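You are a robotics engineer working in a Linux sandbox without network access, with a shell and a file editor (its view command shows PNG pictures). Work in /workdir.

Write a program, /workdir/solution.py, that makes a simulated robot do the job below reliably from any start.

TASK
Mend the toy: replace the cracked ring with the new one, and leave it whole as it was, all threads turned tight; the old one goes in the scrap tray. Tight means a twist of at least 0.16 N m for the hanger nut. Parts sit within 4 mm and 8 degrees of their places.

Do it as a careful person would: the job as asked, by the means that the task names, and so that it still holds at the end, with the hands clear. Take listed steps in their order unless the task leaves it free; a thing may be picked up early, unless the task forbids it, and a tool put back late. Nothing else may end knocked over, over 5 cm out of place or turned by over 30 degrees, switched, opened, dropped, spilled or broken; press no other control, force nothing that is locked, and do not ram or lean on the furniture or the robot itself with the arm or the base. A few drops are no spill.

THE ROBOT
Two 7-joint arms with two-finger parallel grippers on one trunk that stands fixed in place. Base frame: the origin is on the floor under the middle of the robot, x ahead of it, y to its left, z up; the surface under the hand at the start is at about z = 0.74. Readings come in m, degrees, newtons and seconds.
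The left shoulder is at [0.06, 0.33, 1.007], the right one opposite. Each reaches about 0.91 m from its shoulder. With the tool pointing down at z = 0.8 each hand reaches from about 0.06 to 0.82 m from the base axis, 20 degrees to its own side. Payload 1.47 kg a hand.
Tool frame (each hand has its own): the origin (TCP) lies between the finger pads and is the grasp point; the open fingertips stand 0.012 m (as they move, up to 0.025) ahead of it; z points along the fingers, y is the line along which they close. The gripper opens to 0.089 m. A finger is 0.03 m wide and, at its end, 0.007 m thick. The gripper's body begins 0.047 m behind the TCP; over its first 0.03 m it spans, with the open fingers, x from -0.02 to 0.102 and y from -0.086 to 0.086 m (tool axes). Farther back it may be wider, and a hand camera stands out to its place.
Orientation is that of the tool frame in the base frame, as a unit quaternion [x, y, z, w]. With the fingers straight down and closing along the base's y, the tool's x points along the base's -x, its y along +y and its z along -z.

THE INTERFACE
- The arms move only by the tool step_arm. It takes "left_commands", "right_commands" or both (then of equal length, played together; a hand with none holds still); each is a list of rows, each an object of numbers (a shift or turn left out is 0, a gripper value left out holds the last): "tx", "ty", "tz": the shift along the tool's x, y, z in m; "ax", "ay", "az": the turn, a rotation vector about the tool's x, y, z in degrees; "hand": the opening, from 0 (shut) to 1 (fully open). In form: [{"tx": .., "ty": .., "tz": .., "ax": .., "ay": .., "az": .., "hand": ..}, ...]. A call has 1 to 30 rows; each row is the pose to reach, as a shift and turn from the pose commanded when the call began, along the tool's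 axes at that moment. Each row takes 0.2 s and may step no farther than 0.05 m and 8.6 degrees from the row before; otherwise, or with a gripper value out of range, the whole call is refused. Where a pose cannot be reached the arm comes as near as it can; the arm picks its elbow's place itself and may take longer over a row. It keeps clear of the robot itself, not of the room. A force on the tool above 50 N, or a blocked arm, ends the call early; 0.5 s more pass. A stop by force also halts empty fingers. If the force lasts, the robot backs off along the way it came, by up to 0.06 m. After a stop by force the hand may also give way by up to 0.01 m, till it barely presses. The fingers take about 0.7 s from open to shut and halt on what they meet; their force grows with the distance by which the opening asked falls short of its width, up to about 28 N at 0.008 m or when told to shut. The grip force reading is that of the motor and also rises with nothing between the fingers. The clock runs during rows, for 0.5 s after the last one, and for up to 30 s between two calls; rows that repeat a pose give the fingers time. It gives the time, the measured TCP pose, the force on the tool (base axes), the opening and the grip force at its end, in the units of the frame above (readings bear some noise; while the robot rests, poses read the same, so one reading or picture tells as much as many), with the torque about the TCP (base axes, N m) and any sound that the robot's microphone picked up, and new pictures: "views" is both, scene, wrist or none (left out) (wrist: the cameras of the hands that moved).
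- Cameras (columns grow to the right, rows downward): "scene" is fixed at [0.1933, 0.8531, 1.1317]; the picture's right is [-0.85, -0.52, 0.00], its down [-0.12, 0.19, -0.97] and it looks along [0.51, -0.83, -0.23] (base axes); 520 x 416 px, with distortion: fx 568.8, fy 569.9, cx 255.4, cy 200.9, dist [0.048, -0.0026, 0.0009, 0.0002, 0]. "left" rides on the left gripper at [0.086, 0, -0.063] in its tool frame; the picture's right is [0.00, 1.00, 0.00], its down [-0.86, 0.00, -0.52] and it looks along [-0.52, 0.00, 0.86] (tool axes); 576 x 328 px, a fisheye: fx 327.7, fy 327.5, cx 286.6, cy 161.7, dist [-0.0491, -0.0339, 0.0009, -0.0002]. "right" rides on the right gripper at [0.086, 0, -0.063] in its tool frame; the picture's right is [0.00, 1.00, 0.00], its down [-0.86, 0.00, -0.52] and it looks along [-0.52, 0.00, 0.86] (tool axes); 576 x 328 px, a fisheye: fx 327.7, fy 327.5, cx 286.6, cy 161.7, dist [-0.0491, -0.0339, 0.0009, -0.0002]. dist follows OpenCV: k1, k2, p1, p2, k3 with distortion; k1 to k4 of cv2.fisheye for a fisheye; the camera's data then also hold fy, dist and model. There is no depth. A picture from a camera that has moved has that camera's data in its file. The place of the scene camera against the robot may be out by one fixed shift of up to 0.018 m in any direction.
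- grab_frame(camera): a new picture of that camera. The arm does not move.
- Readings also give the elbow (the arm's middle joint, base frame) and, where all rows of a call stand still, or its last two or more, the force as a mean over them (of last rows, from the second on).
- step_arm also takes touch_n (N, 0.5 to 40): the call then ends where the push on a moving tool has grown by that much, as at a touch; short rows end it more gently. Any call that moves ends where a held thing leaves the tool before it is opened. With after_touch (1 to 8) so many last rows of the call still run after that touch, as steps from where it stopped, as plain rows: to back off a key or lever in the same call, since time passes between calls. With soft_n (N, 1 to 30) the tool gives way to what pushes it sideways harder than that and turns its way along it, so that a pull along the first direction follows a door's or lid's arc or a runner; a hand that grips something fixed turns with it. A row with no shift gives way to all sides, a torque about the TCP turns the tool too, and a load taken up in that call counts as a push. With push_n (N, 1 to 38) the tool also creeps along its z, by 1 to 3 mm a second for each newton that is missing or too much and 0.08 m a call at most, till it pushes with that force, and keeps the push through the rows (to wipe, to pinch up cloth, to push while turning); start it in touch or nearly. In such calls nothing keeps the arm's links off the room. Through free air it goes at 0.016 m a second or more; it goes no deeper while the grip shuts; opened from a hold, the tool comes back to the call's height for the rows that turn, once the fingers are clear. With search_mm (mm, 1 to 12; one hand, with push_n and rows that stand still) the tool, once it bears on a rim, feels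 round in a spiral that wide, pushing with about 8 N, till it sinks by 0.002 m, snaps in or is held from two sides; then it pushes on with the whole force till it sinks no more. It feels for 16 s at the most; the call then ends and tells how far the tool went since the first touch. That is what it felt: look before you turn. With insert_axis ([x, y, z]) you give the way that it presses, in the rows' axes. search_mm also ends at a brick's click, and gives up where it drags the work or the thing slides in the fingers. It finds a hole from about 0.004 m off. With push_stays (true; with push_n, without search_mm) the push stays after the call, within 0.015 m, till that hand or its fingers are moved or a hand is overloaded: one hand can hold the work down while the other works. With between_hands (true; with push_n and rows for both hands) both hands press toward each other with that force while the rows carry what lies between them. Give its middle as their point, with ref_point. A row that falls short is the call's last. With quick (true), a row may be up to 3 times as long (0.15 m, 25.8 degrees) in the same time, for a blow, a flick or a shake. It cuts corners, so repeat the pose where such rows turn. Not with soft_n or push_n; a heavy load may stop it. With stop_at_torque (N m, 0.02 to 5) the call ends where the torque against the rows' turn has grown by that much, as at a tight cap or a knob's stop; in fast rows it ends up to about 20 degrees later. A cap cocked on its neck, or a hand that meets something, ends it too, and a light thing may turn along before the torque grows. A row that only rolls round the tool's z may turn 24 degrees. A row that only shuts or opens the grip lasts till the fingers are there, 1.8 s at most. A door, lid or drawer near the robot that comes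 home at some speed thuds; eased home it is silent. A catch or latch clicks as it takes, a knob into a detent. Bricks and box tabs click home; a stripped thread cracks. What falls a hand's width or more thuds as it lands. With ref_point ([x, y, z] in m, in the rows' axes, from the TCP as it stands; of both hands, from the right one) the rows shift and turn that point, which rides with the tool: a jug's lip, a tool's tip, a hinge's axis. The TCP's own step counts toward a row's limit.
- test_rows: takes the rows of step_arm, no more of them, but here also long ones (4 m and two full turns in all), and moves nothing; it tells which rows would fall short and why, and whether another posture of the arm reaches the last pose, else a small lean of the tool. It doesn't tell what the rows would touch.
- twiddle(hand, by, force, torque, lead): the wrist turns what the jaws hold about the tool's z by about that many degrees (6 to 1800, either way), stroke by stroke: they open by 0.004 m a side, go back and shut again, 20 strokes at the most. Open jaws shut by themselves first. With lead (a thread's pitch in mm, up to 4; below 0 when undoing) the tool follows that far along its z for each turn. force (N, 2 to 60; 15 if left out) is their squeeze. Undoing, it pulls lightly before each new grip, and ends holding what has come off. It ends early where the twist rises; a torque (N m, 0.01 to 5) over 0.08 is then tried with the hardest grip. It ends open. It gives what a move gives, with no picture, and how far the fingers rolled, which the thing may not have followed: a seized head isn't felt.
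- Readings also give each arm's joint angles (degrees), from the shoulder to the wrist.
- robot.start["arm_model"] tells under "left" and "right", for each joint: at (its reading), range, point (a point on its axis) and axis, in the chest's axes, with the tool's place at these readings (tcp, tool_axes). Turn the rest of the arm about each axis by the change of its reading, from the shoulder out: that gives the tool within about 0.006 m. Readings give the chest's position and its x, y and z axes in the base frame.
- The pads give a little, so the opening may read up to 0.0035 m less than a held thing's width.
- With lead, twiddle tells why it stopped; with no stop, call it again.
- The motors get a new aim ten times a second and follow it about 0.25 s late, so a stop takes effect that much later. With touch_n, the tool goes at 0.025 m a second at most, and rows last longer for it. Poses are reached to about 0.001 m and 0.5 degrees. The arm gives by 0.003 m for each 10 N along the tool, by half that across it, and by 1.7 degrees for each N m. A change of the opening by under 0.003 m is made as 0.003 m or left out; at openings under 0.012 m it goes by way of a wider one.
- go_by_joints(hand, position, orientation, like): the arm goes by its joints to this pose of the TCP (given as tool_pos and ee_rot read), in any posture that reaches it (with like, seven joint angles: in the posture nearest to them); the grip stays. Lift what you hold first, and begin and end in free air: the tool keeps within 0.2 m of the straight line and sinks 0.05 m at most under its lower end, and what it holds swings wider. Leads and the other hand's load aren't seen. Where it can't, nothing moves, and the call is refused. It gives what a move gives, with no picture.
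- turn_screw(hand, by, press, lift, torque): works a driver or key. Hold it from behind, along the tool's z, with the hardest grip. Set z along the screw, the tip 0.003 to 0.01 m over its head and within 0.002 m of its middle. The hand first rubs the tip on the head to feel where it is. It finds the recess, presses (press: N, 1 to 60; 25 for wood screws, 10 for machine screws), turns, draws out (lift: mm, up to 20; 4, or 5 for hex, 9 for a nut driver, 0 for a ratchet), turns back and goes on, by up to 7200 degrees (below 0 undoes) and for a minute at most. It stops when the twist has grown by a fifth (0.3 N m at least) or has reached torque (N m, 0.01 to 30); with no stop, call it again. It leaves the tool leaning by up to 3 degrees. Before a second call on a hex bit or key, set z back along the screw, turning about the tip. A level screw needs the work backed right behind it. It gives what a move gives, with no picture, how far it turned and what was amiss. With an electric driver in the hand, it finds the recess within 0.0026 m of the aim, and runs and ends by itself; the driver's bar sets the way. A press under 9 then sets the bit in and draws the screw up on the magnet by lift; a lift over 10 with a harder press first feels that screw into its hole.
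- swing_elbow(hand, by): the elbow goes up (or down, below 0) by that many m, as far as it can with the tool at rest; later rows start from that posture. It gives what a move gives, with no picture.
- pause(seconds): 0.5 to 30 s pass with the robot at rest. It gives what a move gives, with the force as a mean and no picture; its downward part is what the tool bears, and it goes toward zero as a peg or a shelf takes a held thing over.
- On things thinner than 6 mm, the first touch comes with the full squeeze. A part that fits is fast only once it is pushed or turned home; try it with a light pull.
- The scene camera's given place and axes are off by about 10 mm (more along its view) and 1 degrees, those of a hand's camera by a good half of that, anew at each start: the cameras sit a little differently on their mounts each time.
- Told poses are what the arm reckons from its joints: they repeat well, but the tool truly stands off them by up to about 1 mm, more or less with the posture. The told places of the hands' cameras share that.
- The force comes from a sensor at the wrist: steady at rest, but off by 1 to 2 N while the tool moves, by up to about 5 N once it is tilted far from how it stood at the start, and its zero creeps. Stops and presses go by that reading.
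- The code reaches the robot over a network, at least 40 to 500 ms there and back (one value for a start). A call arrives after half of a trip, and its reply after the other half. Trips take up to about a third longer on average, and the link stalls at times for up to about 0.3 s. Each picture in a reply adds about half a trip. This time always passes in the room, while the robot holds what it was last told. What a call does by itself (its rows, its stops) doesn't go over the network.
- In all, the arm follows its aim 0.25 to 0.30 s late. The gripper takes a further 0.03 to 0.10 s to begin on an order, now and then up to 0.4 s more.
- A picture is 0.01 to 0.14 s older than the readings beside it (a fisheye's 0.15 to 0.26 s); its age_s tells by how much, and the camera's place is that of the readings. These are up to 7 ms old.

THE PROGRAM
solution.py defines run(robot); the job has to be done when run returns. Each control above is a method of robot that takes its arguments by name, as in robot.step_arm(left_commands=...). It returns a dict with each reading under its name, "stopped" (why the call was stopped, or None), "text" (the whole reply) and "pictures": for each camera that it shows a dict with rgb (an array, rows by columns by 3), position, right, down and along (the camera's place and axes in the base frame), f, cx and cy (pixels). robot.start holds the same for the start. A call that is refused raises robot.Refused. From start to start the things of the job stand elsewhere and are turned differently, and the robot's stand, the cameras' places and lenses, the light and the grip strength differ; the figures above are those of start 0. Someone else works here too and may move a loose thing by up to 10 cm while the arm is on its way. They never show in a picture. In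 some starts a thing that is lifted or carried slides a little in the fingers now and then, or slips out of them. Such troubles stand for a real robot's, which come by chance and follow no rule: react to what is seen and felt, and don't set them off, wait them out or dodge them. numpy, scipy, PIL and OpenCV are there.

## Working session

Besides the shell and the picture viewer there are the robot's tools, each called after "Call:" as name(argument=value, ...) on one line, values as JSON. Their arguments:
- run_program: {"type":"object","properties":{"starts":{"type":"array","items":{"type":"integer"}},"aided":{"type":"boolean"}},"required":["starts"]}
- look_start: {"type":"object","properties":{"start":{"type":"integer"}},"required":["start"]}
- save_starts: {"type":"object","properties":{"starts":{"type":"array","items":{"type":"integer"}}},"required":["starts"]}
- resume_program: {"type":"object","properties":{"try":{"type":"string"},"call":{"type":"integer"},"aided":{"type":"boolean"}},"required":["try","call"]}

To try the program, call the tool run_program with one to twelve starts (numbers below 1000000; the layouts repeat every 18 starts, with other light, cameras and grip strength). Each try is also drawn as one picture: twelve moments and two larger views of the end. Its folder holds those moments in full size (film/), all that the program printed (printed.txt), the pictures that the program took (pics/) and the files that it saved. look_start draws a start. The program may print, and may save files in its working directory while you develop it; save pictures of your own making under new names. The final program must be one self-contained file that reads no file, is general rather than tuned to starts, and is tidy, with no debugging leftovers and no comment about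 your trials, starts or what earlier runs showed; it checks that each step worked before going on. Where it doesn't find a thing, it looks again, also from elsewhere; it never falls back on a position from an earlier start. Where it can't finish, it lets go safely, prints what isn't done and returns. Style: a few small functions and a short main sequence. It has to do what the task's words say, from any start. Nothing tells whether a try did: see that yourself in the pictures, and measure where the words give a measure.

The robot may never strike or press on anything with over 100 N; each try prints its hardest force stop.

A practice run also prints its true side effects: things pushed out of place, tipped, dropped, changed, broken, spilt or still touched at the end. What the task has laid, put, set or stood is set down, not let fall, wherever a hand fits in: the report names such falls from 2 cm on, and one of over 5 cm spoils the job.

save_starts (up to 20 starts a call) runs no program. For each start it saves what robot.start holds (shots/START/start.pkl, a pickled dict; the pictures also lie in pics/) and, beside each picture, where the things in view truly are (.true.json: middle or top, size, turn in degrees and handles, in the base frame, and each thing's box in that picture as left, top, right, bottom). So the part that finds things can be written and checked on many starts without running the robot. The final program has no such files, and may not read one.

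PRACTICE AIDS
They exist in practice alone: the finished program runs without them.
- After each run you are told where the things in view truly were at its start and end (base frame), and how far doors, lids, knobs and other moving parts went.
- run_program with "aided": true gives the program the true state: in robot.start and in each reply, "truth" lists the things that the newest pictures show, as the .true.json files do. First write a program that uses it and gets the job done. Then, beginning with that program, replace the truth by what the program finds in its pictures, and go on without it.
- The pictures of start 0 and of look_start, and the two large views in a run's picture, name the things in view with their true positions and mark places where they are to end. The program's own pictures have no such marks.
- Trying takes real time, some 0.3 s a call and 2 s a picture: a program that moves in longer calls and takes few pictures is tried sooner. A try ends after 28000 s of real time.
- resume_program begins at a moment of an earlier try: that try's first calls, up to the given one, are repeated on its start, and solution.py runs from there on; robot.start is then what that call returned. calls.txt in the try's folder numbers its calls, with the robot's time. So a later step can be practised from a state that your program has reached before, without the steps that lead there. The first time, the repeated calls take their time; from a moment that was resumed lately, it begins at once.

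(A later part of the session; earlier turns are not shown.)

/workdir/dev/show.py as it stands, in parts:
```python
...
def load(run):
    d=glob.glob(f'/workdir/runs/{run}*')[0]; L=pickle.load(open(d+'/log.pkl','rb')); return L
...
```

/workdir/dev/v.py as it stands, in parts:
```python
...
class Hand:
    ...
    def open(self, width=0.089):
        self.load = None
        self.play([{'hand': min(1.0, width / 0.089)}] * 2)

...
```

```bash
cd /workdir; cat src/d_hand.py
```

```text
# ---------------------------------------------------------------- hands

class Hand:
    """One arm with its gripper and its camera."""

    # Spheres that enclose the open hand: x, y, z in the tool frame, and the radius.
    BODY = np.array([(x, side * y, z, radius) for side in (-1, 1) for x, y, z, radius in (
        (0.007, 0.048, 0.004, 0.009), (-0.007, 0.048, 0.004, 0.009), (0, 0.052, -0.010, 0.016),
        (0, 0.058, -0.03, 0.02), (0, 0.06, -0.065, 0.028),
        (0.082, 0.012, -0.07, 0.02), (0.045, 0, -0.09, 0.03), (0, 0.01, -0.12, 0.045),
        (0, 0, -0.18, 0.055), (0, 0, -0.25, 0.09))])

    def __init__(self, robot, side):
        self.robot, self.side = robot, side
        self.sign = 1 if side == 'left' else -1
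        self.shoulder = np.add(robot.start['chest position'], robot.start['arm_model'][side]['point'][0])
        self.mount, self.calibrated, self.rolled = np.zeros(6), False, 0
        self.load, self.hold, self.hold_pitch, self.pressing = None, None, None, False
        self.read(robot.start)
        self.aim = (self.heading, UPRIGHT)
        view = View(robot.start['pictures'][side])
        table = np.vstack([[0.55, self.pos[1], 0] + circle(radius, TABLE) for radius in (0.04, 0.08, 0.12)])
        self.gains = WOOD_RGB / np.nanmedian(view.sample(view.project(table[None])), axis=(0, 1))

    def read(self, reply):
        self.pos = np.array(reply[f'{self.side}_tool_pos'])
        self.axes = Rotation.from_quat(reply[f'{self.side}_ee_rot']).as_matrix()
        self.width = reply[f'{self.side}_gripper_width']
        self.joints = reply[f'{self.side}_joint angles']
        self.force, self.torque = reply[f'{self.side}_contact_force'], reply[f'{self.side}_torque']
        middle = self.azimuth(self.pos) - 180  # of the headings that the wrist can roll to
        self.heading = middle + wrap(bearing(self.axes[:, 1]) - 90 - middle, 360)
        self.pitch = bearing([self.axes[:, 2] @ level(self.heading), -self.axes[2, 2]])

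    def azimuth(self, point):
        return bearing(point[:2] - self.shoulder[:2])

    def stretch(self, point, heading, pitch):
        """Distance from the shoulder to the wrist."""
        return np.linalg.norm(point - 0.247 * attitude(heading, pitch)[:, 2] - self.shoulder)

    def spheres(self, point, heading, pitch):
        return np.column_stack([point + self.BODY[:, :3] @ attitude(heading, pitch).T, self.BODY[:, 3]])

    def look(self):
        return View(self.robot.grab_frame(camera=self.side)['pictures'][self.side], self.mount, self.gains)

    def call(self, control, **arguments):
        """Run a control, see that the load is still there, and return why it stopped."""
        try:
            reply = control(**arguments)
        except self.robot.Refused as refusal:
            raise Trouble(f'the {self.side} arm refused: {refusal}')
        self.read(reply)
        self.rolled += reply.get('fingers rolled', 0)
        stopped = reply['stopped'] or ''
        if self.load and (self.width < self.load.width - 0.008 or f'{self.side} hand): the held' in stopped):
            lost, self.load = self.load, None
            raise Trouble(f'the {lost.name} slipped from the fingers')
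        if self.load:
            self.load.put(self.load_pose(self.pos, self.heading))
        return '' if 'left the tool' in stopped else stopped  # fingers that only press can set that off

    def play(self, rows, **options):
        return self.call(self.robot.step_arm, **{f'{self.side}_commands': rows}, **options)

    def row(self, point, heading, pitch):
        turn = Rotation.from_matrix(self.axes.T @ attitude(heading, pitch)).as_rotvec(degrees=True)
        values = np.append((point - self.pos) @ self.axes, turn)
        return dict(zip(('tx', 'ty', 'tz', 'ax', 'ay', 'az'), values.tolist()))

    def advance(self, goal, step, **options):
        """One call's worth of the way to the goal and the aim: straight, unless a turn overstretches the arm."""
        here, there = np.array([*self.pos, self.heading, self.pitch]), np.array([*goal, *self.aim])
        count = 1 + int(max(np.linalg.norm(goal - self.pos) / step, np.linalg.norm((there - here)[3:]) / 7))
        way = np.linspace(here, there, count + 1)
        stretches = np.array([self.stretch(pose[:3], *pose[3:]) for pose in way])
        excess = np.maximum(stretches - max(0.7, stretches[0], stretches[-1]), 0)
        way[:, :3] -= 1.1 * np.outer(excess, level(self.azimuth(goal)))
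        rows = [self.row(pose[:3], *pose[3:]) for pose in way[1:25]]
        return self.play(rows + rows[-1:] * 2 * (count == len(rows)), **options)

    def probe(self, goal, step, force):
        """Go straight toward the goal until the tool meets this force; tell whether it did."""
        for _ in range(6 + int(np.linalg.norm(goal - self.pos) / step / 20)):
            if self.advance(goal, step, touch_n=force):
                return True
            if np.linalg.norm(goal - self.pos) < 0.0025:
                return False
        raise Trouble(f'the {self.side} hand fell short')

    def glide(self, goal, step=0.005, force=5):
        """Go slowly to where there should be nothing in the way."""
        if self.probe(goal, step, force):
            raise Trouble(f'the {self.side} hand met something')

    def move(self, goal, heading=None, pitch=None, step=0.03):
        """Go straight through free air."""
        self.aim = (self.aim[0] if heading is None else heading, pitch or self.aim[1])
        for _ in range(7):
            if self.advance(goal, step):
                raise Trouble(f'the {self.side} hand was stopped')
            turn = np.subtract(self.aim, (self.heading, self.pitch))
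            if np.linalg.norm(goal - self.pos) < 0.0025 and np.linalg.norm(turn) < 1:
                return
        raise Trouble(f'the {self.side} hand fell short')

    def settle(self, goal):
        """Go to the goal as closely as the arm can."""
        for _ in range(3):
            self.move(goal)
            if apart(goal, self.pos) < 0.0004:
                return

    def steady(self):
        """Wait until the fingers have come to rest."""
        for _ in range(10):
            width, torque = self.width, self.torque
            self.call(self.robot.pause, seconds=2)
            if abs(self.width - width) < 0.0003 and np.allclose(self.torque, torque, atol=0.04):
                return

    def open(self, width=0.089):
        self.load = None
        self.play([{'hand': min(1.0, width / 0.089)}] * 2)

    def grasp(self, thing):
        self.play([{'hand': max(0.0, thing.width - 0.016) / 0.089}] * 3)
        if not -0.006 < self.width - thing.width < (0.05 if thing.lying else 0.006):
            raise Trouble(f'the fingers did not close on the {thing.name}')
        self.take(thing)

    def take(self, thing):
        """Note how the thing sits in the hand: ahead, aside, up, and its turn."""
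        shift = Rotation.from_euler('z', -self.heading, degrees=True).apply(thing.pose[:3] - self.pos)
        self.load, self.hold = thing, np.append(shift, thing.pose[3] - self.heading)
        self.hold_pitch = self.aim[1]

    def load_pose(self, point, heading):
        shift = Rotation.from_euler('z', heading, degrees=True).apply(self.hold[:3])
        return np.array([*(point + shift), self.hold[3] + heading, 0, 0])

    def tool_for(self, place, heading):
        """Where the tool has to be for its load to stand at the place."""
        return place[:3] - self.load_pose(np.zeros(3), heading)[:3]

    def twiddle(self, **arguments):
        self.load = None
        stopped = self.call(self.robot.twiddle, hand=self.side, force=20, **arguments)
        self.aim = (self.heading, UPRIGHT)
        return stopped

    def rise(self, z=HIGH):
        if self.pos[2] < z - 0.003:
            self.move(at_height(self.pos, z), step=0.02)

    def home(self):
        return at_height(self.shoulder + [0.38, 0.06, 0], HIGH + 0.08)

    def unfold(self):
        """Take up, over the home place, a posture that leaves every joint room."""
        heading = self.azimuth(self.home()) - 30
        orientation = Rotation.from_matrix(attitude(heading, UPRIGHT)).as_quat()
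        self.call(self.robot.go_by_joints, hand=self.side, position=self.home().tolist(),
                  orientation=orientation.tolist(), like=[0, -10, 0, 115, 0, 75, 150 * self.sign])
        self.aim = (heading, UPRIGHT)

    def wound(self):
        """How far the elbow has swung round from its unfolded place, in degrees."""
        return max(abs(self.joints[2]), -90 * np.sign(self.joints[5]))

    def retire(self):
        """Go home above everything, and unfold there if the arm has wound itself up."""
        self.rise()
        with suppress(Trouble):
            self.move(self.home(), self.azimuth(self.home()) - 30, UPRIGHT)
        if self.wound() > 15 or apart(self.pos, self.home()) > 0.01:
            self.unfold()
```

```bash
cd /workdir; head -c 29000 src/e_job.py
```

```text
# ---------------------------------------------------------------- the bench: what is where

class Bench:
    """What is known of the table and the things on it, and where the hands have room."""

    def __init__(self, robot):
        self.robot = robot
        self.hands = self.left, self.right = Hand(robot, 'left'), Hand(robot, 'right')
        self.toy, self.tray = Toy(), Tray()
        self.cracked, self.new = ring('cracked ring', 'pale'), ring('new ring', 'green')
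        self.nut = Nut()
        self.parts = [self.cracked, self.new, lick('pink lick', 'pink'), ring('yellow roller', 'yellow', 0.0275, 0.0025),
                      lick('brown lick', 'brown'), self.nut]
        self.margin, self.fixtures = None, []
        self.order, self.yaws, self.toy_home = None, {}, None
        self.latest, self.failed, self.tight = [], [], False

    def loose(self):
        held = [hand.load for hand in self.hands]
        return [part for part in self.parts if part not in self.toy.stack + held]

    def in_tray(self, part):
        return part in self.loose() and apart(part.pose, self.tray.pose) < 0.048

    def toy_at_home(self):
        return self.toy_home is None or apart(self.toy.pose, self.toy_home) < 0.015

    def obstacles(self, hand, but):
        things = [t for t in [self.toy, self.tray] + self.loose() if t is not but and t.pose is not None]
        columns = self.fixtures + [column for thing in things for column in thing.columns()]
        if self.right.pressing and hand is self.left:
            columns += [(x, y, r, z + r) for x, y, z, r in self.right.spheres(self.right.pos, *self.right.aim)]
        return np.array(columns)

    def map_table(self, views):
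        """Note where there is bare table, and take whatever stands behind that as in the way."""
        grid = table_grid(0.01)
        bare = np.any([view.shows('wood', grid) > 0.7 for view in views], axis=0)
        for thing in [self.toy, self.tray] + self.loose():
            bare |= np.linalg.norm(grid[..., :2] - thing.pose[:2], axis=-1) < thing.radius + 0.015
        bare = ndimage.grey_opening(ndimage.binary_fill_holes(ndimage.median_filter(bare, 5)), 7)
        self.margin = 0.01 * ndimage.distance_transform_edt(bare)
        depth = 0.01 * ndimage.distance_transform_edt(~bare)
        behind = np.maximum.accumulate(bare, axis=0) & ~bare & (depth < 0.12)
        grid[..., 2] += 2.5 * depth
        self.fixtures = [(x, y, 0.008, top) for x, y, top in grid[::2, ::2][behind[::2, ::2]]]

    def grip_heading(self, hand, pitch, point, thing, wanted=None):
        """Cost and heading of the best way to have the tool at a point of the thing.

        wanted is a heading and its period. A thing that lies is best gripped BACK and across, to tip it upright."""
        columns = self.obstacles(hand, thing)
        columns = columns[np.linalg.norm(columns[:, :2] - point[:2], axis=1) < 0.35]
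        lying = bool(thing.lying) and thing in self.loose()
        if lying:
            wanted = (thing.pose[3], 360 / thing.lobes if pitch == BACK else 90)
        failed = [heading for *grip, place, heading in self.failed if grip == [hand, pitch] and apart(place, point) < 0.02]
        best = (np.inf, None)
        for turn in TURNS[pitch]:
            heading = hand.azimuth(point) + turn
            poses = [point, point - 0.02 * level(heading) * (pitch == TILTED),
                     standoff(point, heading, pitch, thing is self.toy)]
            longest = hand.stretch(at_height(point, HIGH), heading, pitch)
            askew = abs(wrap(heading - wanted[0], wanted[1])) if wanted else 0
            cost = (min(-35 - turn, 90) / 50) ** 2 + (max(0, longest - 0.675) / 0.01) ** 2
            cost += min(6, (askew / 3) ** 2) + 5 * sum(abs(heading - other) < 15 for other in failed)
            if lying:
                cost += 10 if pitch != BACK else np.inf if askew > 10 else 0
            if cost < best[0] and longest < 0.71 and min(hand.stretch(p, heading, pitch) for p in poses) > 0.26:
                gap = min(clearance(hand.spheres(p, heading, pitch), columns) for p in poses)
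                if gap > -0.006:
                    best = min(best, (cost + (max(0, 0.03 - gap) / 0.008) ** 2 + 30 * (gap < 0.004), heading))
        return best

    def heading_for(self, hand, pitch, point, thing, wanted=None):
        cost, heading = self.grip_heading(hand, pitch, point, thing, wanted)
        if heading is None:
            raise Trouble(f'the {hand.side} hand has no room at the {thing.name}')
        self.latest = [(hand, pitch, point, heading)]
        return heading

    def shun_latest_way(self):
        self.failed, self.latest = self.failed + self.latest, []

    def spot_cost(self, thing, spot, grips):
        """How badly a spot suits a thing that has to be gripped there in each of these ways."""
        return sum(self.grip_heading(hand, pitch, at_height(spot, TABLE + z), thing)[0] for hand, pitch, z in grips)

    def free_spot(self, thing, grips, near):
        """The best bare spot near a place, away from the other things and the ways to them."""
        spots = table_grid(0.01)[::2, ::2][self.margin[::2, ::2] > thing.radius + 0.045]
        costs = np.linalg.norm(spots[:, :2] - near[:2], axis=1) / 0.05
        for other in [self.toy, self.tray] + self.loose():
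            if other is not thing:
                gaps = np.linalg.norm(spots[:, :2] - other.pose[:2], axis=1) - other.radius - thing.radius
                wanted = 0.12 if other in (self.toy, self.new) and thing is not self.toy else 0.07
                costs += np.where(gaps < 0.025, np.inf, (np.maximum(0, wanted - gaps) / 0.015) ** 2)
        best, chosen = np.inf, None
        for i in np.argsort(costs):
            if costs[i] < best:
                cost = costs[i] + self.spot_cost(thing, spots[i], grips)
                if cost < best:
                    best, chosen = cost, spots[i]
        if chosen is None:
            raise Trouble(f'there is no free spot for the {thing.name}')
        return chosen


def clearance(spheres, columns):
    """The least gap between spheres (x, y, z, radius) and columns (x, y, radius, top)."""
    columns = np.reshape(columns, (-1, 4))
    aside = np.linalg.norm(spheres[:, None, :2] - columns[:, :2], axis=-1) - columns[:, 2]
    above = spheres[:, 2:3] - columns[:, 3]
    return np.min(np.hypot(np.maximum(aside, 0), np.maximum(above, 0)) - spheres[:, 3:], initial=1.0)


def standoff(point, heading, pitch, tall):
    """From where a hand has a last full look at what it is to grip at the point."""
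    if pitch == TILTED:
        return at_height(point - (0.09 if tall else 0.04) * level(heading), LOW)
    return at_height(point, max(LOW, point[2] + 0.055))


# ---------------------------------------------------------------- looking

def locate(thing, views, leeway=0.02, any_turn=False, needed=0.4):
    """Refine a thing's pose in the views, which have to show it about where it was."""
    pose, support = place_on_table(thing, views, leeway, any_turn, shifts=circle(0.006, 0, 5))
    if support < needed * (0.7 if thing.lying else 1):
        raise Trouble(f'the {thing.name} is not where it was')
    thing.put(pose)


def search(bench, thing, views):
    """Find a thing on the table, looking from more places for as long as it does not show clearly."""
    for hand, turn in [(hand, turn) for turn in (-30, -100, -260) for hand in bench.hands] + [(None, 0)]:
        support, pose, lie = find(thing, views, bench.margin, bench.toy)
        if support > (0.6 if hand else 0.5):
            thing.lay(lie)
            return thing.put(pose)
        if hand:
            point = hand.shoulder * [1, 0.4, 0] + [0.48, 0, HIGH + 0.05]
            hand.move(point, hand.azimuth(point) + turn, UPRIGHT)
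            views.append(hand.look())
            hand.retire()
    raise Trouble(f'the {thing.name} is nowhere to be seen')


def view_toy(hand, toy, aside=0, z=HIGH, pitch=STEEP):
    heading = hand.azimuth(toy.pose) - (45 if hand.side == 'left' else 20)
    back = max(0.11, apart(toy.pose, hand.shoulder) - 0.72)
    hand.move(at_height(toy.pose[:3] - back * level(heading) + aside * level(heading + 90), z), heading, pitch)
    return hand.look()


def seated(toy, part, views, seat):
    """How clearly the views show the part's colour on the spindle, standing at this height."""
    middle, seen = toy.pose[:3] + (seat + 0.5 * part.height) * UP, [0]
    for view in views:
        front = [0.9 * part.radius * level(bearing(view.eye - middle) + turn) for turn in (-30, -10, 10, 30)]
        seen.append(view.shows(part.colour, middle + np.array([front])).mean())
    return np.nanmax(seen)


def read_stack(bench, views):
    """Tell from the colours on the spindle which parts are on it."""
    toy = bench.toy
    toy.stack, toy.gap = [], 0
    while bench.nut not in toy.stack:
        fitting = [part for part in bench.loose()
                   if (toy.seat() > SHOULDER if part is bench.nut else toy.seat() + part.height < TIP)]
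        scores = [seated(toy, part, views, toy.seat()) for part in fitting]
        if max(scores, default=0) < 0.5:
            break
        toy.stack.append(fitting[np.argmax(scores)])
    for part in bench.loose():
        if toy.seat() < SHOULDER and part is not bench.nut and seated(toy, part, views[-1:], SHOULDER) > 0.7:
            toy.gap = SHOULDER - toy.seat()
            toy.stack.append(part)
    toy.put(toy.pose)


def calibrate(bench, hand):
    """Learn how the hand's camera sits from several views of the toy, which the left also places."""
    toy, views, first = bench.toy, [], hand is bench.left
    hand.mount[:] = 0
    if first:
        azimuth, distance = hand.azimuth(toy.pose), apart(toy.pose, hand.shoulder)
        above = at_height(hand.shoulder + min(distance, 0.66) * level(azimuth), HIGH)
        for turn in (-320, -230, -140, -50):
            hand.move(above, azimuth + turn, UPRIGHT)
            views.append(hand.look())
        toy.put(fit(views, toy.pieces(), toy.pose, [0.02, 0.02, 0, 0, 0, 0], MOUNT_LEEWAY)[0])
    for aside, z, pitch in ((0, HIGH, STEEP), (0, 0.90, TILTED), (0.05, LOW, TILTED), (-0.05, LOW, TILTED)):
        views.append(view_toy(hand, toy, aside, z, pitch))
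    hand.retire()
    leeway = [0.02 * first] * 2 + [0] * 4
    toy.put(fit(views, toy.pieces(), toy.pose, leeway, MOUNT_LEEWAY)[0])
    if first:
        read_stack(bench, views[-4:-2])
    pose, support = fit(views, toy.pieces(), toy.pose, leeway, MOUNT_LEEWAY)
    toy.put(pose)
    supports = [fit([view], toy.pieces(), toy.pose, [0.002] * 2 + [0] * 4)[1] for view in views]
    if support < 0.55 or min(supports) < 0.4 or np.abs(hand.mount[:3]).max() > 0.03:
        hand.mount[:] = 0
        raise Trouble(f'the views of the {hand.side} camera do not agree')
    hand.calibrated = True
    return views


def survey(bench):
    """Take the hands out of the way and find everything afresh."""
    toy = bench.toy
    for hand in bench.hands:
        if hand.pressing:
            release_foot(bench)
        if hand.load is toy:
            park(bench, hand)
        if not hand.load:
            hand.open()
        hand.retire()
    views = [hand.look() for hand in bench.hands]
    toy.stack, toy.gap = [], 0
    for part in bench.loose():
        part.lay(0)
    search(bench, toy, views)
    if bench.left.calibrated:
        hand = bench.right if bench.left.load else bench.left
        views.append(view_toy(hand, toy))
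        hand.retire()
        locate(toy, views[-1:])
        read_stack(bench, views)
    for hand in bench.hands:
        if not hand.calibrated:
            views += [view for view in calibrate(bench, hand) if view.eye[2] > HIGH]
    if bench.order is None and bench.loose() != [bench.new]:
        raise Trouble('the parts of the toy cannot be made out')
    bench.order = bench.order or [bench.new if part is bench.cracked else part for part in toy.stack]
    for thing in [bench.tray] + bench.loose():
        search(bench, thing, views)
    if bench.margin is None:
        bench.map_table(views)


def check_hold(hand):
    """See how the load really sits in the fingers, and return its tilt."""
    thing = hand.load
    leeway = [0.01, 0.01, 0.01, 4 if thing.lobes else 0, 6, 6]
    pose, support = best_fit([hand.look()], thing, leeway, shifts=np.outer([0.007, 0.014, 0.021], -UP))
    if support < 0.3:
        return 0
    thing.put(pose)
    hand.take(thing)
    return np.hypot(*pose[4:])


# ---------------------------------------------------------------- picking and placing

def travel(bench, hand, goal, heading, pitch):
    """Go over to the goal: an empty hand above everything, a load as low as there is room."""
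    z, load = HIGH, hand.load
    if load:
        lowest = TABLE - hand.hold[2] + load.lift if pitch == hand.aim[1] else LOW
        columns = bench.obstacles(hand, load)
        way = np.linspace([*hand.pos, hand.heading, hand.pitch], [*goal, heading, pitch], 30)
        for z in np.append(np.arange(lowest, HIGH, 0.02), HIGH):
            spheres = np.vstack([hand.spheres(at_height(p, z), *p[3:]) for p in way])
            rim = np.vstack([placed(circle(load.radius, 0, 12), hand.load_pose(at_height(p, z), p[3])) for p in way])
            if clearance(np.vstack([spheres, np.insert(rim, 3, load.lift / 4, axis=1)]), columns) > 0.018:
                break
    step = 0.012 if load is bench.toy else 0.03
    if load or hand.pos[2] < z:
        hand.move(at_height(hand.pos, z), step=step)
    hand.move(at_height(goal, z), heading, pitch, step)
    if goal[2] < z - 0.003:
        hand.glide(goal)
    hand.rise(goal[2])


def reach_for(bench, hand, pitch, thing, height, short):
    """Bring the open fingers round a thing at a height over its foot, looking at each stage."""
    owner = bench.toy if thing in bench.toy.stack else thing
    tall = owner is bench.toy

    def point():
        return thing.pose[:3] + height * UP - short * level(heading)

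    heading = bench.heading_for(hand, pitch, thing.pose[:3] + height * UP, owner)
    back = 0.10 if pitch < UPRIGHT else 0.03 * (not tall)
    travel(bench, hand, at_height(point() - back * level(heading), HIGH), heading, max(pitch, STEEP))
    hand.open()
    view = hand.look()
    if thing.lying:
        thing.lay(best_lie(thing, thing.pose, [view], thing.lies[1:])[2])
    needed = 0.3 if bench.right.pressing and tall else 0.4
    locate(owner, [view], any_turn=True, needed=needed)
    if thing.lobes and tall and pitch == TILTED:
        locate(thing, [view], 0.001, any_turn=True)
    heading = bench.heading_for(hand, pitch, point(), owner)
    travel(bench, hand, standoff(point(), heading, pitch, tall), heading, pitch)
    locate(owner, [hand.look()], needed=needed)
    if pitch == TILTED:
        hand.rise(point()[2])
        hand.glide(at_height(point(), hand.pos[2]))
    hand.glide(point())
    hand.settle(point())


def pick(bench, hand, pitch, thing):
    """Grip a thing and lift it free of the table or the spindle."""
    on_toy = thing in bench.toy.stack
    reach_for(bench, hand, pitch, thing, thing.grip, {TILTED: 0.003, BACK: -0.008}.get(pitch, 0))
    if thing in bench.loose() and not hand.look().shows(thing.colour, placed(thing.probes(), thing.pose)[None]).mean() > 0.25:
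        raise Trouble(f'the {thing.name} has moved')
    hand.grasp(thing)
    if on_toy:
        bench.toy.stack, bench.toy.gap = bench.toy.stack[:-1], 0
        bench.yaws.setdefault(len(bench.toy.stack), thing.pose[3] - bench.toy.pose[3])
        hand.glide(at_height(hand.pos, TABLE + TIP + thing.lift + thing.grip), 0.004)
        hand.move(hand.pos - 0.09 * level(hand.heading))
    else:
        hand.move(hand.pos + 0.012 * UP, step=0.004)


def set_down(bench, hand, place, heading):
    """Lower the load at the place until it stands, let go and draw back."""
    thing = hand.load
    travel(bench, hand, hand.tool_for(place + thing.lift * UP, heading), heading, hand.hold_pitch)
    bottom = hand.tool_for(place - 0.014 * UP, heading)
    if not all(hand.probe(bottom, 0.002, 2.5 + 2 * (thing is bench.toy)) for _ in range(2)):
        raise Trouble(f'the {thing.name} did not come to stand')
    hand.open(hand.width + 0.012)
    thing.put([*thing.pose[:2], place[2], *thing.pose[3:]])
    hand.glide(at_height(hand.pos, max(LOW, hand.pos[2] + 0.05)))


def park(bench, hand, *grips):
    """Set the load down where this hand, and any other grips, can take it up again."""
    thing, pitch, toy = hand.load, hand.hold_pitch, bench.toy
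    near = thing.pose if thing is toy else toy.pose[:3] - 0.15 * level(bench.left.azimuth(toy.pose) - 60)
    spot = bench.free_spot(thing, [(hand, pitch, thing.grip), *grips], near)
    wanted = (hand.azimuth(spot) - 120 - hand.hold[3], 360 / thing.lobes) if thing.lying else None
    set_down(bench, hand, spot, bench.heading_for(hand, pitch, spot + thing.grip * UP, thing, wanted))


def pick_somehow(bench, thing, grips):
    """Pick a thing with the best of these hands and pitches."""
    hand, pitch = min(grips, key=lambda grip: bench.spot_cost(thing, thing.pose, [(*grip, thing.grip)]))
    for other in bench.hands:
        if (other is not hand or hand.wound() > 30) and not other.pressing:
            other.retire()
    pick(bench, hand, pitch, thing)
    return hand


def shift(bench, part, grip):
    """Move a loose part to where there is room for this grip; one that lies is tipped upright if it can be."""
    free = [hand for hand in bench.hands if not hand.pressing]
    hand = pick_somehow(bench, part, product(free, [UPRIGHT, STEEP, BACK if part.lying else TILTED]))
    if hand.hold_pitch == BACK:
        part.lay(0)
        hand.hold, hand.hold_pitch = np.array([0.003, 0, -part.grip, 0]), TILTED
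    park(bench, hand, grip)
    hand.retire()
    if part.lying:
        raise Trouble(f'the {part.name} still lies on its side')


def fetch(bench, hand, pitch, part):
    """Pick a part in this way, after shifting it if that cannot be done where it is."""
    grip = (hand, pitch, part.grip)
    if part in bench.loose() and (part.lying or bench.spot_cost(part, part.pose, [grip]) > 8):
        shift(bench, part, grip)
    pick_somehow(bench, part, [(hand, pitch)])


def feel_down(hand, centre, bottom, step, radii):
    """Lower the load's underside to a height, trying round the centre where it is held up."""
    shifts = [np.zeros(3)] + [shift for radius in radii for shift in circle(radius, 0, 6 + int(800 * radius))]
    for i, shift in enumerate(shifts):
        goal = hand.tool_for(at_height(centre + shift, bottom), hand.aim[0])
        if i:
            hand.move(hand.pos + 0.003 * UP)
            hand.settle(at_height(goal, hand.pos[2]))
        if not hand.probe(goal, step, 2.5) or hand.pos[2] < goal[2] + 0.002:
            return centre + shift
    raise Trouble(f'the {hand.load.name} does not go onto the spindle')


def bring_over_tip(bench, hand, heading, pitch):
    """Hold the load just above the spindle's tip, with its hole on the axis."""
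    toy, thing = bench.toy, hand.load

    def over_tip(gap):
        return hand.tool_for(toy.pose[:3] + (TIP + gap) * UP, heading)

    above = over_tip(thing.lift)
    travel(bench, hand, standoff(above, heading, pitch, True) if pitch == TILTED else above, heading, pitch)
    locate(toy, [hand.look()], needed=0.3 if bench.right.pressing else 0.4)
    check_hold(hand)
    hand.rise(over_tip(thing.lift)[2])
    hand.move(over_tip(thing.lift))
    limit = 6 if thing is bench.nut else 3.5
    if check_hold(hand) > limit or hand.hold[2] > 0.002 - thing.grip or np.linalg.norm(hand.hold[:2]) > 0.012:
        raise Trouble(f'the {thing.name} has shifted in the fingers')
    hand.glide(over_tip(0.004))
    hand.settle(over_tip(0.004))


# ---------------------------------------------------------------- the steps of the job

def toy_grips(bench):
    return [(bench.left, UPRIGHT, bench.toy.grip), (bench.left, TILTED, 0.06), (bench.right, TILTED, 0.032)]


def lift_toy(bench):
    """Pick the toy by its nut, or else by the spindle's tip."""
    bench.toy.width = bench.nut.width if bench.nut in bench.toy.stack else 0.010
    return pick_somehow(bench, bench.toy, [(bench.left, UPRIGHT), (bench.left, TILTED), (bench.right, TILTED)])


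def make_room(bench):
    """Shift parts that have fallen or are in the way, and stand the toy where both hands can work on it."""
    toy = bench.toy

    def cramped():
        return bench.spot_cost(toy, toy.pose, toy_grips(bench)) > 9

    for part in bench.loose():
        if part is not bench.cracked and (part.lying or apart(part.pose, toy.pose) < (0.17 if cramped() else 0.10)):
            shift(bench, part, (bench.left, TILTED, part.grip))
    if cramped():
        if bench.toy_home is None:
            bench.toy_home = toy.pose[:3]
        park(bench, lift_toy(bench), *toy_grips(bench))


def put_toy_back(bench):
    toy = bench.toy
    if not bench.toy_at_home():
        hand = lift_toy(bench)
        point = bench.toy_home + toy.grip * UP
        set_down(bench, hand, bench.toy_home, bench.heading_for(hand, hand.aim[1], point, toy, (-hand.hold[3], 360)))


def hold_foot(bench):
    """Press the toy's foot onto the table with the right fingertips, one each side of the hub."""
    hand = bench.right
    if hand.pressing:
        return
    bench.left.retire()
    hand.retire()
    reach_for(bench, hand, TILTED, bench.toy, 0.037, 0.022)
    hand.open(0.064)
    if not hand.probe(hand.pos - 0.015 * UP, 0.003, 3):
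        raise Trouble('the fingers did not find the foot of the toy')
    touched, hand.pressing = hand.pos, True
    hand.play([{}] * 15, push_n=20, push_stays=True, insert_axis=(-UP @ hand.axes).tolist())
    hand.steady()
    if hand.force[2] < 12:
        raise Trouble('the foot of the toy is not held')
    bench.toy.put(bench.toy.pose + [*(hand.pos - touched)[:2], 0, 0, 0, 0])


def release_foot(bench):
    hand = bench.right
    hand.pressing = False
    hand.move(hand.pos + 0.015 * UP, step=0.004)
    hand.open()
    hand.move(at_height(hand.pos - 0.07 * level(hand.heading), LOW))
    hand.retire()


def undo_nut(bench):
    hand, nut = bench.left, bench.nut
    hold_foot(bench)
    reach_for(bench, hand, UPRIGHT, nut, nut.grip, 0)
    bench.tight = False
    if not any('come off' in hand.twiddle(by=-900, torque=0.8, lead=-PITCH) for _ in range(6)):
        raise Trouble('the nut does not come off')
    nut.put([*(hand.pos - (nut.grip + 0.003) * UP), hand.heading + 15, 0, 0])
    hand.grasp(nut)
    bench.toy.stack.remove(nut)
    hand.glide(hand.pos + 0.025 * UP, 0.003)
    check_hold(hand)
    park(bench, hand)
    hand.retire()
    release_foot(bench)


def scrap(bench):
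    """Lay the cracked ring in the middle of the tray."""
    hand, old, tray = bench.right, bench.cracked, bench.tray
    fetch(bench, hand, TILTED, old)
    for back, z in ((0.15, 0.88), (0.10, LOW)):
        point = tray.pose[:3] + (0.004 + old.grip) * UP
        heading = bench.heading_for(hand, TILTED, point, tray, (tray.pose[3], 90))
        travel(bench, hand, at_height(point - back * level(heading), z), heading, TILTED)
        locate(tray, [hand.look()], any_turn=True, needed=0.3)
    check_hold(hand)
    set_down(bench, hand, tray.pose[:3] + 0.004 * UP, heading)


def put_on(bench, part):
    """Slide a part down the spindle, turned as it was, and leave it on its seat."""
    hand, toy = bench.left, bench.toy
    fetch(bench, hand, TILTED, part)
    seat = TABLE + toy.seat()
    wanted = (bench.yaws.get(len(toy.stack), 0) + toy.pose[3] - hand.hold[3], 360 / (part.lobes or 1))
    heading = bench.heading_for(hand, TILTED, at_height(toy.pose, seat + part.grip), toy, wanted)
    bring_over_tip(bench, hand, heading, TILTED)
    centre = feel_down(hand, toy.pose[:3], TABLE + TIP - 0.006, 0.002, (0.0025, 0.005))
    centre = feel_down(hand, centre, TABLE + SHOULDER - 0.007, 0.002, (0.0012, 0.0024))
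    centre = feel_down(hand, centre, seat + 0.006, 0.004, (0.001,))
    hand.probe(hand.pos - 0.014 * UP, 0.002, 2.5)
    hand.open()
    hand.rise(max(LOW, hand.pos[2] + 0.005))
    hand.move(hand.pos - 0.10 * level(heading))
    if seated(toy, part, [hand.look()], toy.seat()) < 0.4:
        raise Trouble(f'the {part.name} is not on its seat')
    toy.stack.append(part)


def start_nut(bench):
    """Set the nut on the thread, far enough down to be turned on."""
    hand, toy, nut = bench.left, bench.toy, bench.nut
    fetch(bench, hand, UPRIGHT, nut)
    heading = bench.heading_for(hand, UPRIGHT, toy.pose[:3] + (TIP + nut.grip) * UP, toy)
    bring_over_tip(bench, hand, heading, UPRIGHT)
    hand.probe(hand.pos - 0.02 * UP, 0.0015, 3)
    if nut.pose[2] > TABLE + TIP - 0.003:
        hand.play([{}] * 5, push_n=8, search_mm=4)
    if not -0.010 < nut.pose[2] - TABLE - TIP < -0.003:
        raise Trouble('the nut does not find the thread')
    toy.stack.append(nut)


def felt_twist(hand):
    """Grip the nut and turn on by single degrees; return the twist that it bears."""
    zero = hand.torque[2]
    hand.play([{'hand': 0.0}] * 3)
    for _ in range(15):
        hand.play([{'az': 1}] * 2)
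        if hand.torque[2] - zero >= TIGHT:
            break
    twist = hand.torque[2] - zero
    hand.open()
    return twist


def tighten_nut(bench):
    hand = bench.left
    hold_foot(bench)
    start_nut(bench)
    hand.rolled = 0
    if not any('twist' in hand.twiddle(by=720, torque=TIGHT, lead=PITCH) for _ in range(7)):
        raise Trouble('the nut does not get tight')
    if hand.rolled < 1000:
        raise Trouble('the nut jams before its seat')
    twist = felt_twist(hand)
    if twist < TIGHT:
        raise Trouble(f'the nut holds only {twist:.2f} N m')
    bench.tight = True
    hand.retire()
    release_foot(bench)


def undone(bench):
    """What is still missing, by the latest look."""
    checks = {'the cracked ring is not in the tray': bench.order and bench.in_tray(bench.cracked),
              'the toy is not whole': bench.toy.stack == bench.order, 'the nut is not tight': bench.tight,
              'the toy is not back in its place': bench.toy_at_home()}
    return [text for text, passed in checks.items() if not passed]


def mend(bench):
    """Do whatever is left of the job."""
    toy = bench.toy
    for hand in bench.hands:
        if hand.load:
            park(bench, hand)
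    if bench.cracked in bench.loose() and apart(bench.cracked.pose, toy.pose) < 0.17 and not bench.in_tray(bench.cracked):
        scrap(bench)
    if not bench.tight:
        make_room(bench)
    while toy.gap or toy.stack != bench.order[:len(toy.stack)] or (bench.nut in toy.stack and not bench.tight):
        top = toy.stack[-1]
        if top is bench.nut:
            undo_nut(bench)
        elif top is bench.cracked:
            scrap(bench)
        else:
            fetch(bench, bench.left, TILTED, top)
            park(bench, bench.left)
    for part in bench.order[len(toy.stack):-1]:
        put_on(bench, part)
    if bench.nut not in toy.stack:
        tighten_nut(bench)
    put_toy_back(bench)
    if not bench.in_tray(bench.cracked):
        scrap(bench)


def let_go(bench):
    """Stand down whatever is still held, and take the hands away."""
    for hand in bench.hands:
        with suppress(Trouble):
            if hand.load:
                park(bench, hand)
        with suppress(Trouble):
            if hand.pressing:
                release_foot(bench)
            if hand.load:
                hand.move(hand.pos, pitch=hand.hold_pitch)
                hand.probe(at_height(hand.pos, TABLE), 0.004, 3)
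            hand.open()
            hand.retire()


def run(robot):
    bench = Bench(robot)
    for hand in reversed(bench.hands):
        with suppress(Trouble):
            hand.unfold()
    for _ in range(24):
        try:
            survey(bench)
            if not undone(bench):
                print('The toy is mended.')
                return
            mend(bench)
        except Trouble as trouble:
            print(f'Looking again: {trouble}.')
            bench.shun_latest_way()
    let_go(bench)
    print('Not done:', '; '.join(undone(bench) or ['the last look at the toy']))
```

```bash
cd /workdir; tail -c +29001 src/e_job.py; cat src/z_log.py
```

```text
# ---- development logging
import pickle as _pk, functools as _ft, traceback as _tb
_LOG = open('log.txt', 'w'); _S = dict(t=0, n=0, truth={}, depth=0, bench=None); _PICS = []
_NAMES = {'toy': 'toy spindle', 'new ring': 'ring', 'pink lick': 'pink salt lick', 'brown lick': 'brown molasses lick'}
def _say(*a):
    print(f"{_S['n']:4d} {_S['t']:6.1f}", ' ' * _S['depth'], *a, file=_LOG, flush=True)
def _r(v, k=1): return np.round(np.asarray(v, float), k).tolist()
def _vs(thing):
    t = _S['truth'].get(_NAMES.get(thing.name, thing.name))
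    if not t or thing.pose is None: return ''
    z = t['foot_top_z'][0]
    return f"err {_r((thing.pose[:3] - [*t['centre'][:2], z]) * 1000)} yaw {wrap(thing.pose[3] - t['yaw'], 360 / (thing.lobes or 1)):.0f} true yaw {t['yaw']} tilt {t['tilt']}"
DROPS = {'red': 1, 'brown': 1, 'yellow': 1, 'pink': 1, 'pale': 1, 'green': 1}
_RNG = np.random.default_rng()
def _drop(f, kw):
    b = _S['bench']
    for h in b.hands if b else []:
        key = h.side + '_commands'; rows = kw.get(key)
        if rows and h.load and h.load is not b.toy and len(rows) > 5 and 'tx' in rows[0] and DROPS.get(h.load.colour) and 'touch_n' not in kw:
            way = [h.pos + h.axes @ [r['tx'], r['ty'], r['tz']] for r in rows]
            ok = [i for i, p in enumerate(way) if 0.115 < apart(p, b.toy.pose) < 0.25]
            if ok and apart(way[0], way[-1]) > 0.04 and _RNG.random() < 0.7:
                i = _RNG.choice(ok); DROPS[h.load.colour] -= 1; _say('DROP', h.load.name, _r(way[i], 3))
                h.read(f(**{key: rows[:i + 1]}))
                up = (max(0, 0.84 - h.pos[2]) * UP) @ h.axes; turn = 0 if h.pos[2] > 0.9 else 8 if h.pitch < 60 else -4.4
                f(**{key: [dict(zip(('tx', 'ty', 'tz'), (up * min(1, k / 3)).tolist()), ay=turn * max(0, k - 3)) for k in range(1, 14)]})
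                f(**{key: [{'hand': 0.85}] * 3}); _S['n'] += 3
                return f(**{key: [{'hand': 0.05}] * 4})
class _Robot:
    def __init__(s, r): s.r = r; s.start = r.start; s.Refused = r.Refused
    def __getattr__(s, k):
        f = getattr(s.r, k)
        def g(**kw):
            rep = k == 'step_arm' and _drop(f, kw) or f(**kw)
            _S['n'] += 1; _S['t'] = rep.get('time_s', _S['t'])
            if k == 'grab_frame':
                _S['truth'] = {t['name']: t for t in rep.get('truth') or []}
                b = _S['bench']; h = {'left': b.left, 'right': b.right}.get(kw['camera'])
                _PICS.append(dict(n=_S['n'], cam=kw['camera'], pic=rep['pictures'][kw['camera']], truth=_S['truth'], stack=[p.name for p in b.toy.stack],
                                  poses={t.name: None if t.pose is None else t.pose.copy() for t in b.parts + [b.toy, b.tray]},
                                  hand=h and dict(pos=h.pos, heading=h.heading, pitch=h.pitch, width=h.width, mount=h.mount.copy(), gains=h.gains, load=h.load and h.load.name)))
            elif k == 'pause': _say('pause', rep['right_gripper_width'], rep['right_torque'], rep['right_contact_force'])
            elif rep.get('stopped') or k != 'step_arm' or 'push_n' in kw:
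                side = kw.get('hand') or ('left' if 'left_commands' in kw else 'right')
                _say('*', k, side, (rep.get('stopped') or '')[:95], _r(rep[side + '_tool_pos'], 4), rep[side + '_contact_force'], rep[side + '_gripper_width'], rep.get('fingers rolled', ''), rep.get('strokes', ''))
            if k != 'grab_frame':
                _S['rep'] = rep
                for t in rep.get('truth') or []:
                    if 'centre' not in t: continue
                    s = (t['centre'], t['yaw'], t['tilt']); o = _S.setdefault('last', {}).get(t['name'])
                    held = [_NAMES.get(h.load.name, h.load.name) for h in _S['bench'].hands if h.load]
                    if o and t['name'] not in held and (np.abs(np.subtract(o[0], s[0])).max() > 0.0025 or abs(wrap(o[1] - s[1], 360)) > 3 or abs(o[2] - s[2]) > 2):
                        if t['name'] in ('toy spindle', 'scrap tray') or t['name'] not in [_NAMES.get(p.name, p.name) for p in _S['bench'].toy.stack]: _say('~', t['name'], o, '->', s)
                        _S['last'][t['name']] = s
                    if not o or t['name'] in held: _S['last'][t['name']] = s
                if rep.get('sound') or 'thud' in rep.get('text', '') or 'sound' in rep.get('text', ''): _say('SOUND', [l for l in rep['text'].split('\n') if 'sound' in l or 'thud' in l])
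            return rep
        return g
def _nm(a):
    if isinstance(a, (Thing,)): return a.name
    if isinstance(a, Hand): return a.side
    if isinstance(a, np.ndarray) and a.size < 7: return str(_r(a, 4))
    if isinstance(a, (int, float, np.floating, np.integer)): return f'{a:.4g}'
    return None
def _trace(name, after=None):
    f = globals()[name]
    @_ft.wraps(f)
    def g(*a, **k):
        if not after: _say(name, *[x for x in map(_nm, a) if x])
        _S['depth'] += 1
        try: r = f(*a, **k)
        except Trouble as e:
            if not hasattr(e, 'told'): e.told = 1; _say('TROUBLE', name, e, 'support', _S.get('sup'), [_r(_S['rep'][s + '_joint angles'], 0) for s in ('left', 'right')])
            raise
        finally: _S['depth'] -= 1
        if after: after(r, *a)
        return r
    globals()[name] = g
def _fit(r, *a): _S['sup'] = (_S.get('sup', [])[-3:] + [round(float(r[1]), 2)]); _S['fit'] = r[0]
_trace('fit', _fit); _trace('best_fit', _fit)
_trace('find', lambda r, t, *a: _say('find', t.name, r[1] is not None and _r(r[1][:4], 3), round(float(r[0]), 2), f'LYING {r[2]}' * bool(r[2])))
_trace('felt_twist', lambda r, h: _say('twist', round(r, 2), h.rolled))
_trace('locate', lambda r, t, *a: _say('locate', t.name, _r(t.pose[:2], 4), _S['sup'][-1], _vs(t)))
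_trace('check_hold', lambda r, h: _say('hold', h.load.name, _r(h.hold[:3] * 1000), 'tilt', _r(_S['fit'][4:]), 'w', h.width, _S['sup'][-1], _vs(h.load)))
_trace('read_stack', lambda r, b, v: _say('stack', [p.colour for p in b.toy.stack]))
_trace('calibrate', lambda r, b, h: _say('calibrated', h.side, _r(h.mount[:3] * 1000), _r(np.degrees(h.mount[3:]), 2), _S['sup'], _vs(b.toy)))
_trace('travel', lambda r, b, h, *a: _say('travel', h.side[0], _r(h.pos, 3), round(h.heading), round(h.pitch), [round(j) for j in h.joints]))
for _n in 'shift survey reach_for pick set_down park feel_down bring_over_tip make_room put_toy_back hold_foot release_foot undo_nut scrap put_on start_nut tighten_nut mend'.split(): _trace(_n)
_init = Bench.__init__
def _init2(s, r): _init(s, r); _S['bench'] = s
Bench.__init__ = _init2
_run = run
def run(robot):
    try: _run(_Robot(robot))
    except Exception: _say(_tb.format_exc()); print(_tb.format_exc()[-600:])
    finally:
        b = _S['bench']; _pk.dump(dict(pics=_PICS, margin=b.margin, fixtures=b.fixtures), open('log.pkl', 'wb'))
```

```bash
cd /workdir; ls runs | tr '\n' ' '; echo; for f in runs/01[3-9]*/log.txt runs/02[0-1]*/log.txt; do grep -H -B3 "slipped" $f | grep -E "slipped|\* step|travel" | cut -c6-230; done | head -70
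```

```text
002_start0 003_start17 004_start7 005_start17 006_start17 007_start11 007_start12 007_start2 007_start3 008_start17 009_start17 010_start17 012_start0 013_start0 014_start0 014_start4 015_start0 015_start16 016_start38 016_start41 016_start45 016_start47 016_start48 016_start53 017_start47 018_start38 018_start47 019_start1 019_start10 019_start13 019_start14 019_start15 019_start3 019_start6 019_start7 019_start8 020_start1 020_start13 020_start7 021_start10 021_start12 021_start16 021_start2 021_start4 021_start5 021_start6 021_start8 022_start14 022_start17 022_start3 022_start9 
014_start4/log.txt-  88  288.7     travel left [0.6162, 0.16, 0.85] -58.21 46
014_start4/log.txt-  99  313.4    * step_arm left stopped in row 12 (left hand): the held thing left the tool; the commanded pose is now the meas [0.6629, 0.0843, 0.9453] [1.6, -0.4, 2.2] 0.0  
014_start4/log.txt:  99  313.4    TROUBLE pick the brown lick slipped from the fingers support [0.45, 0.6, 0.76, 0.88] [[30.0, 20.0, -14.0, 107.0, 66.0, 35.0, 89.0], [33.0, -20.0, -20.0, 117.0, -7.0, 82.0, -144.0]]
014_start4/log.txt- 290  700.3     travel left [0.6106, 0.1601, 0.85] -56.39 46
014_start4/log.txt- 291  701.5      * step_arm left stopped in row 3 (left hand): the held thing left the tool; the commanded pose is now the measu [0.5088, 0.2608, 0.8029] [0.3, -0.1, -0.6] 0.026  
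014_start4/log.txt: 291  701.5      TROUBLE travel the yellow roller slipped from the fingers support [0.77, 0.75, 0.77, 0.75] [[-77.0, 42.0, 68.0, 155.0, -10.0, -13.0, 122.0], [62.0, 30.0, -83.0, 86.0, -150.0, -91.0, 1.0]]
015_start0/log.txt- 316  807.8      * step_arm left stopped in row 6 (left hand): the held thing left the tool; the commanded pose is now the measu [0.559, 0.3376, 0.8456] [0.0, 0.5, -0.4] 0.0  
015_start0/log.txt: 316  807.8      TROUBLE travel the brown lick slipped from the fingers support [0.69, 0.69, 0.82, 0.69] [[-15.0, 10.0, 4.0, 135.0, 79.0, 36.0, 55.0], [21.0, -18.0, -10.0, 117.0, -3.0, 82.0, -147.0]]
016_start47/log.txt- 161  463.9      travel r [0.374, 0.099, 0.85] 12 46 [36, 14, 26, 130, -86, 37, -58]
016_start47/log.txt- 171  491.1     * step_arm right stopped in row 11 (right hand): the held thing left the tool; the commanded pose is now the mea [0.48, -0.1608, 0.8037] [1.9, 0.5, 1.5] 0.0  
016_start47/log.txt: 171  491.1     TROUBLE travel the cracked ring slipped from the fingers support [0.83, 0.83, 0.82, 0.83] [[-21.0, -19.0, 10.0, 117.0, 3.0, 81.0, 147.0], [13.0, 8.0, 10.0, 144.0, -129.0, 22.0, -33.0]]
019_start6/log.txt- 157  465.3      * step_arm left stopped in row 14 (left hand): the held thing left the tool; the commanded pose is now the meas [0.5116, -0.1562, 0.968] [-1.2, -0.3, 0.0] 0.0  
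019_start6/log.txt: 157  465.3      TROUBLE travel the pink lick slipped from the fingers support [0.8, 0.87, 0.87, 0.87] [[30.0, 27.0, 8.0, 92.0, 48.0, 52.0, 86.0], [8.0, -18.0, 1.0, 117.0, 0.0, 81.0, -150.0]]
020_start1/log.txt:  72  280.1       TROUBLE travel the hanger nut slipped from the fingers support [0.44, 0.63, 0.62, 0.63] [[16.0, 4.0, -21.0, 110.0, 1.0, 66.0, 139.0], [54.0, 53.0, -8.0, 82.0, -68.0, 24.0, -78.0]]
020_start13/log.txt:  72  260.2       TROUBLE travel the hanger nut slipped from the fingers support [0.47, 0.77, 0.78, 0.78] [[18.0, 16.0, -26.0, 96.0, 7.0, 69.0, 130.0], [49.0, 64.0, -8.0, 64.0, -53.0, 24.0, -97.0]]
020_start13/log.txt- 129  400.5        * step_arm left stopped in row 4 (left hand): the held thing left the tool; the commanded pose is now the measu [0.7201, 0.4835, 0.8514] [0.3, 0.3, 0.9] 0.027  
020_start13/log.txt: 129  400.5        TROUBLE travel the hanger nut slipped from the fingers support [0.27, 0.14, 0.27, 0.36] [[-21.0, 50.0, 13.0, 63.0, -10.0, 68.0, -114.0], [8.0, -18.0, 0.0, 117.0, 0.0, 81.0, -150.0]]
020_start13/log.txt- 186  528.6     travel l [0.62, 0.266, 0.85] -48 46 [-3, 17, 3, 124, 81, 31, 62]
020_start13/log.txt: 196  548.9    TROUBLE pick the brown lick slipped from the fingers support [0.81, 0.8, 0.81, 0.81] [[-0.0, 5.0, -1.0, 124.0, 62.0, 36.0, 84.0], [8.0, -18.0, 0.0, 116.0, 0.0, 82.0, -150.0]]
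020_start13/log.txt- 257  678.3     travel l [0.619, 0.266, 0.85] -48 46 [0, 17, 0, 124, 82, 31, 62]
020_start13/log.txt: 268  700.2    TROUBLE pick the yellow roller slipped from the fingers support [0.69, 0.83, 0.84, 0.84] [[4.0, 5.0, -5.0, 124.0, 63.0, 37.0, 83.0], [8.0, -18.0, 0.0, 117.0, 0.0, 81.0, -150.0]]
020_start13/log.txt- 312  805.3     travel l [0.62, 0.264, 0.85] -48 46 [-3, 17, 4, 124, 81, 30, 62]
020_start13/log.txt: 323  828.8    TROUBLE pick the pink lick slipped from the fingers support [0.81, 0.8, 0.8, 0.8] [[0.0, 5.0, -2.0, 124.0, 62.0, 37.0, 84.0], [9.0, -18.0, 0.0, 117.0, 0.0, 81.0, -150.0]]
020_start13/log.txt- 341  872.0      travel r [0.594, 0.163, 0.85] 21 46 [47, 40, -6, 93, -65, 14, -97]
020_start13/log.txt: 351  897.0     TROUBLE pick the cracked ring slipped from the fingers support [0.62, 0.83, 0.83, 0.83] [[-12.0, -18.0, 2.0, 117.0, 1.0, 81.0, 150.0], [39.0, 30.0, 6.0, 93.0, -52.0, 24.0, -115.0]]
020_start7/log.txt:  72  290.8       TROUBLE travel the hanger nut slipped from the fingers support [0.49, 0.72, 0.72, 0.72] [[18.0, 3.0, -16.0, 110.0, 1.0, 66.0, 144.0], [50.0, 42.0, -4.0, 99.0, -86.0, 25.0, -61.0]]
021_start10/log.txt- 257  641.3      * step_arm left stopped in row 5 (left hand): the held thing left the tool; the commanded pose is now the measu [0.6021, 0.2894, 0.9276] [0.4, 0.0, 0.4] 0.0377  
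021_start10/log.txt: 257  641.3      TROUBLE travel the pink lick slipped from the fingers support [0.52, 0.39, 0.52, 0.52] [[10.0, 3.0, -9.0, 132.0, 75.0, 22.0, 82.0], [14.0, -18.0, -4.0, 117.0, -1.0, 81.0, -149.0]]
021_start10/log.txt- 282  690.5      * step_arm left stopped in row 4 (left hand): the held thing left the tool; the commanded pose is now the measu [0.6441, 0.3087, 0.8452] [0.3, 0.2, 0.1] 0.0384  
021_start10/log.txt: 282  690.5      TROUBLE travel the pink lick slipped from the fingers support [0.56, 0.47, 0.56, 0.57] [[1.0, 20.0, -3.0, 121.0, 86.0, 27.0, 63.0], [14.0, -18.0, -4.0, 116.0, -1.0, 82.0, -149.0]]
021_start5/log.txt- 278  748.9      * step_arm left stopped in row 5 (left hand): the held thing left the tool; the commanded pose is now the measu [0.5809, 0.2713, 0.8421] [0.3, -0.1, 0.2] 0.0367  
021_start5/log.txt: 278  748.9      TROUBLE travel the yellow roller slipped from the fingers support [0.76, 0.74, 0.74, 0.74] [[24.0, 14.0, -25.0, 132.0, 90.0, 35.0, 57.0], [26.0, -19.0, -14.0, 117.0, -5.0, 82.0, -146.0]]
021_start6/log.txt- 211  575.1      * step_arm left stopped in row 7 (left hand): the held thing left the tool; the commanded pose is now the measu [0.5563, 0.206, 0.8413] [0.4, 0.5, -2.0] 0.0364  
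021_start6/log.txt: 211  575.1      TROUBLE travel the new ring slipped from the fingers support [0.5, 0.52, 0.5, 0.52] [[-16.0, 11.0, 28.0, 135.0, 100.0, 18.0, 51.0], [5.0, -18.0, 3.0, 116.0, 1.0, 82.0, -151.0]]
021_start8/log.txt- 214  594.2        * step_arm right stopped in row 6 (right hand): the held thing left the tool; the commanded pose is now the meas [0.436, 0.0925, 0.7827] [-0.3, 0.3, 0.1] 0.0365  
021_start8/log.txt: 214  594.2        TROUBLE travel the new ring slipped from the fingers support [0.36, 0.41, 0.36, 0.41] [[-5.0, -18.0, -3.0, 117.0, -1.0, 81.0, 151.0], [66.0, 27.0, -15.0, 121.0, -104.0, 18.0, -44.0]]
```

```bash
cd /workdir/dev; cat > t40.py <<'E'
import pickle,sys,numpy as np,cv2
ims=[]
for r in sys.argv[1:]:
    d=pickle.load(open(f'../runs/{r}/log.pkl','rb')); m=d['margin']
    im=np.dstack([np.clip(m*800+60*(m>0),0,255)]*3).astype(np.uint8)
    for x,y,_,t in d['fixtures']: im[int(round((x-.25)/.01)),int(round((y+.85)/.01))]=(0,0,255)
    im=cv2.resize(im[::-1,::-1],None,fx=4,fy=4,interpolation=cv2.INTER_NEAREST); cv2.putText(im,r,(5,15),0,.5,(0,255,0)); ims.append(im)
cv2.imwrite('../my/z.png',np.vstack([np.hstack(ims[i:i+2]) for i in range(0,len(ims),2)]))
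E
python3 t40.py 022_start3 022_start9 022_start14 022_start17 021_start8 021_start5
```

```text
(no output)
```

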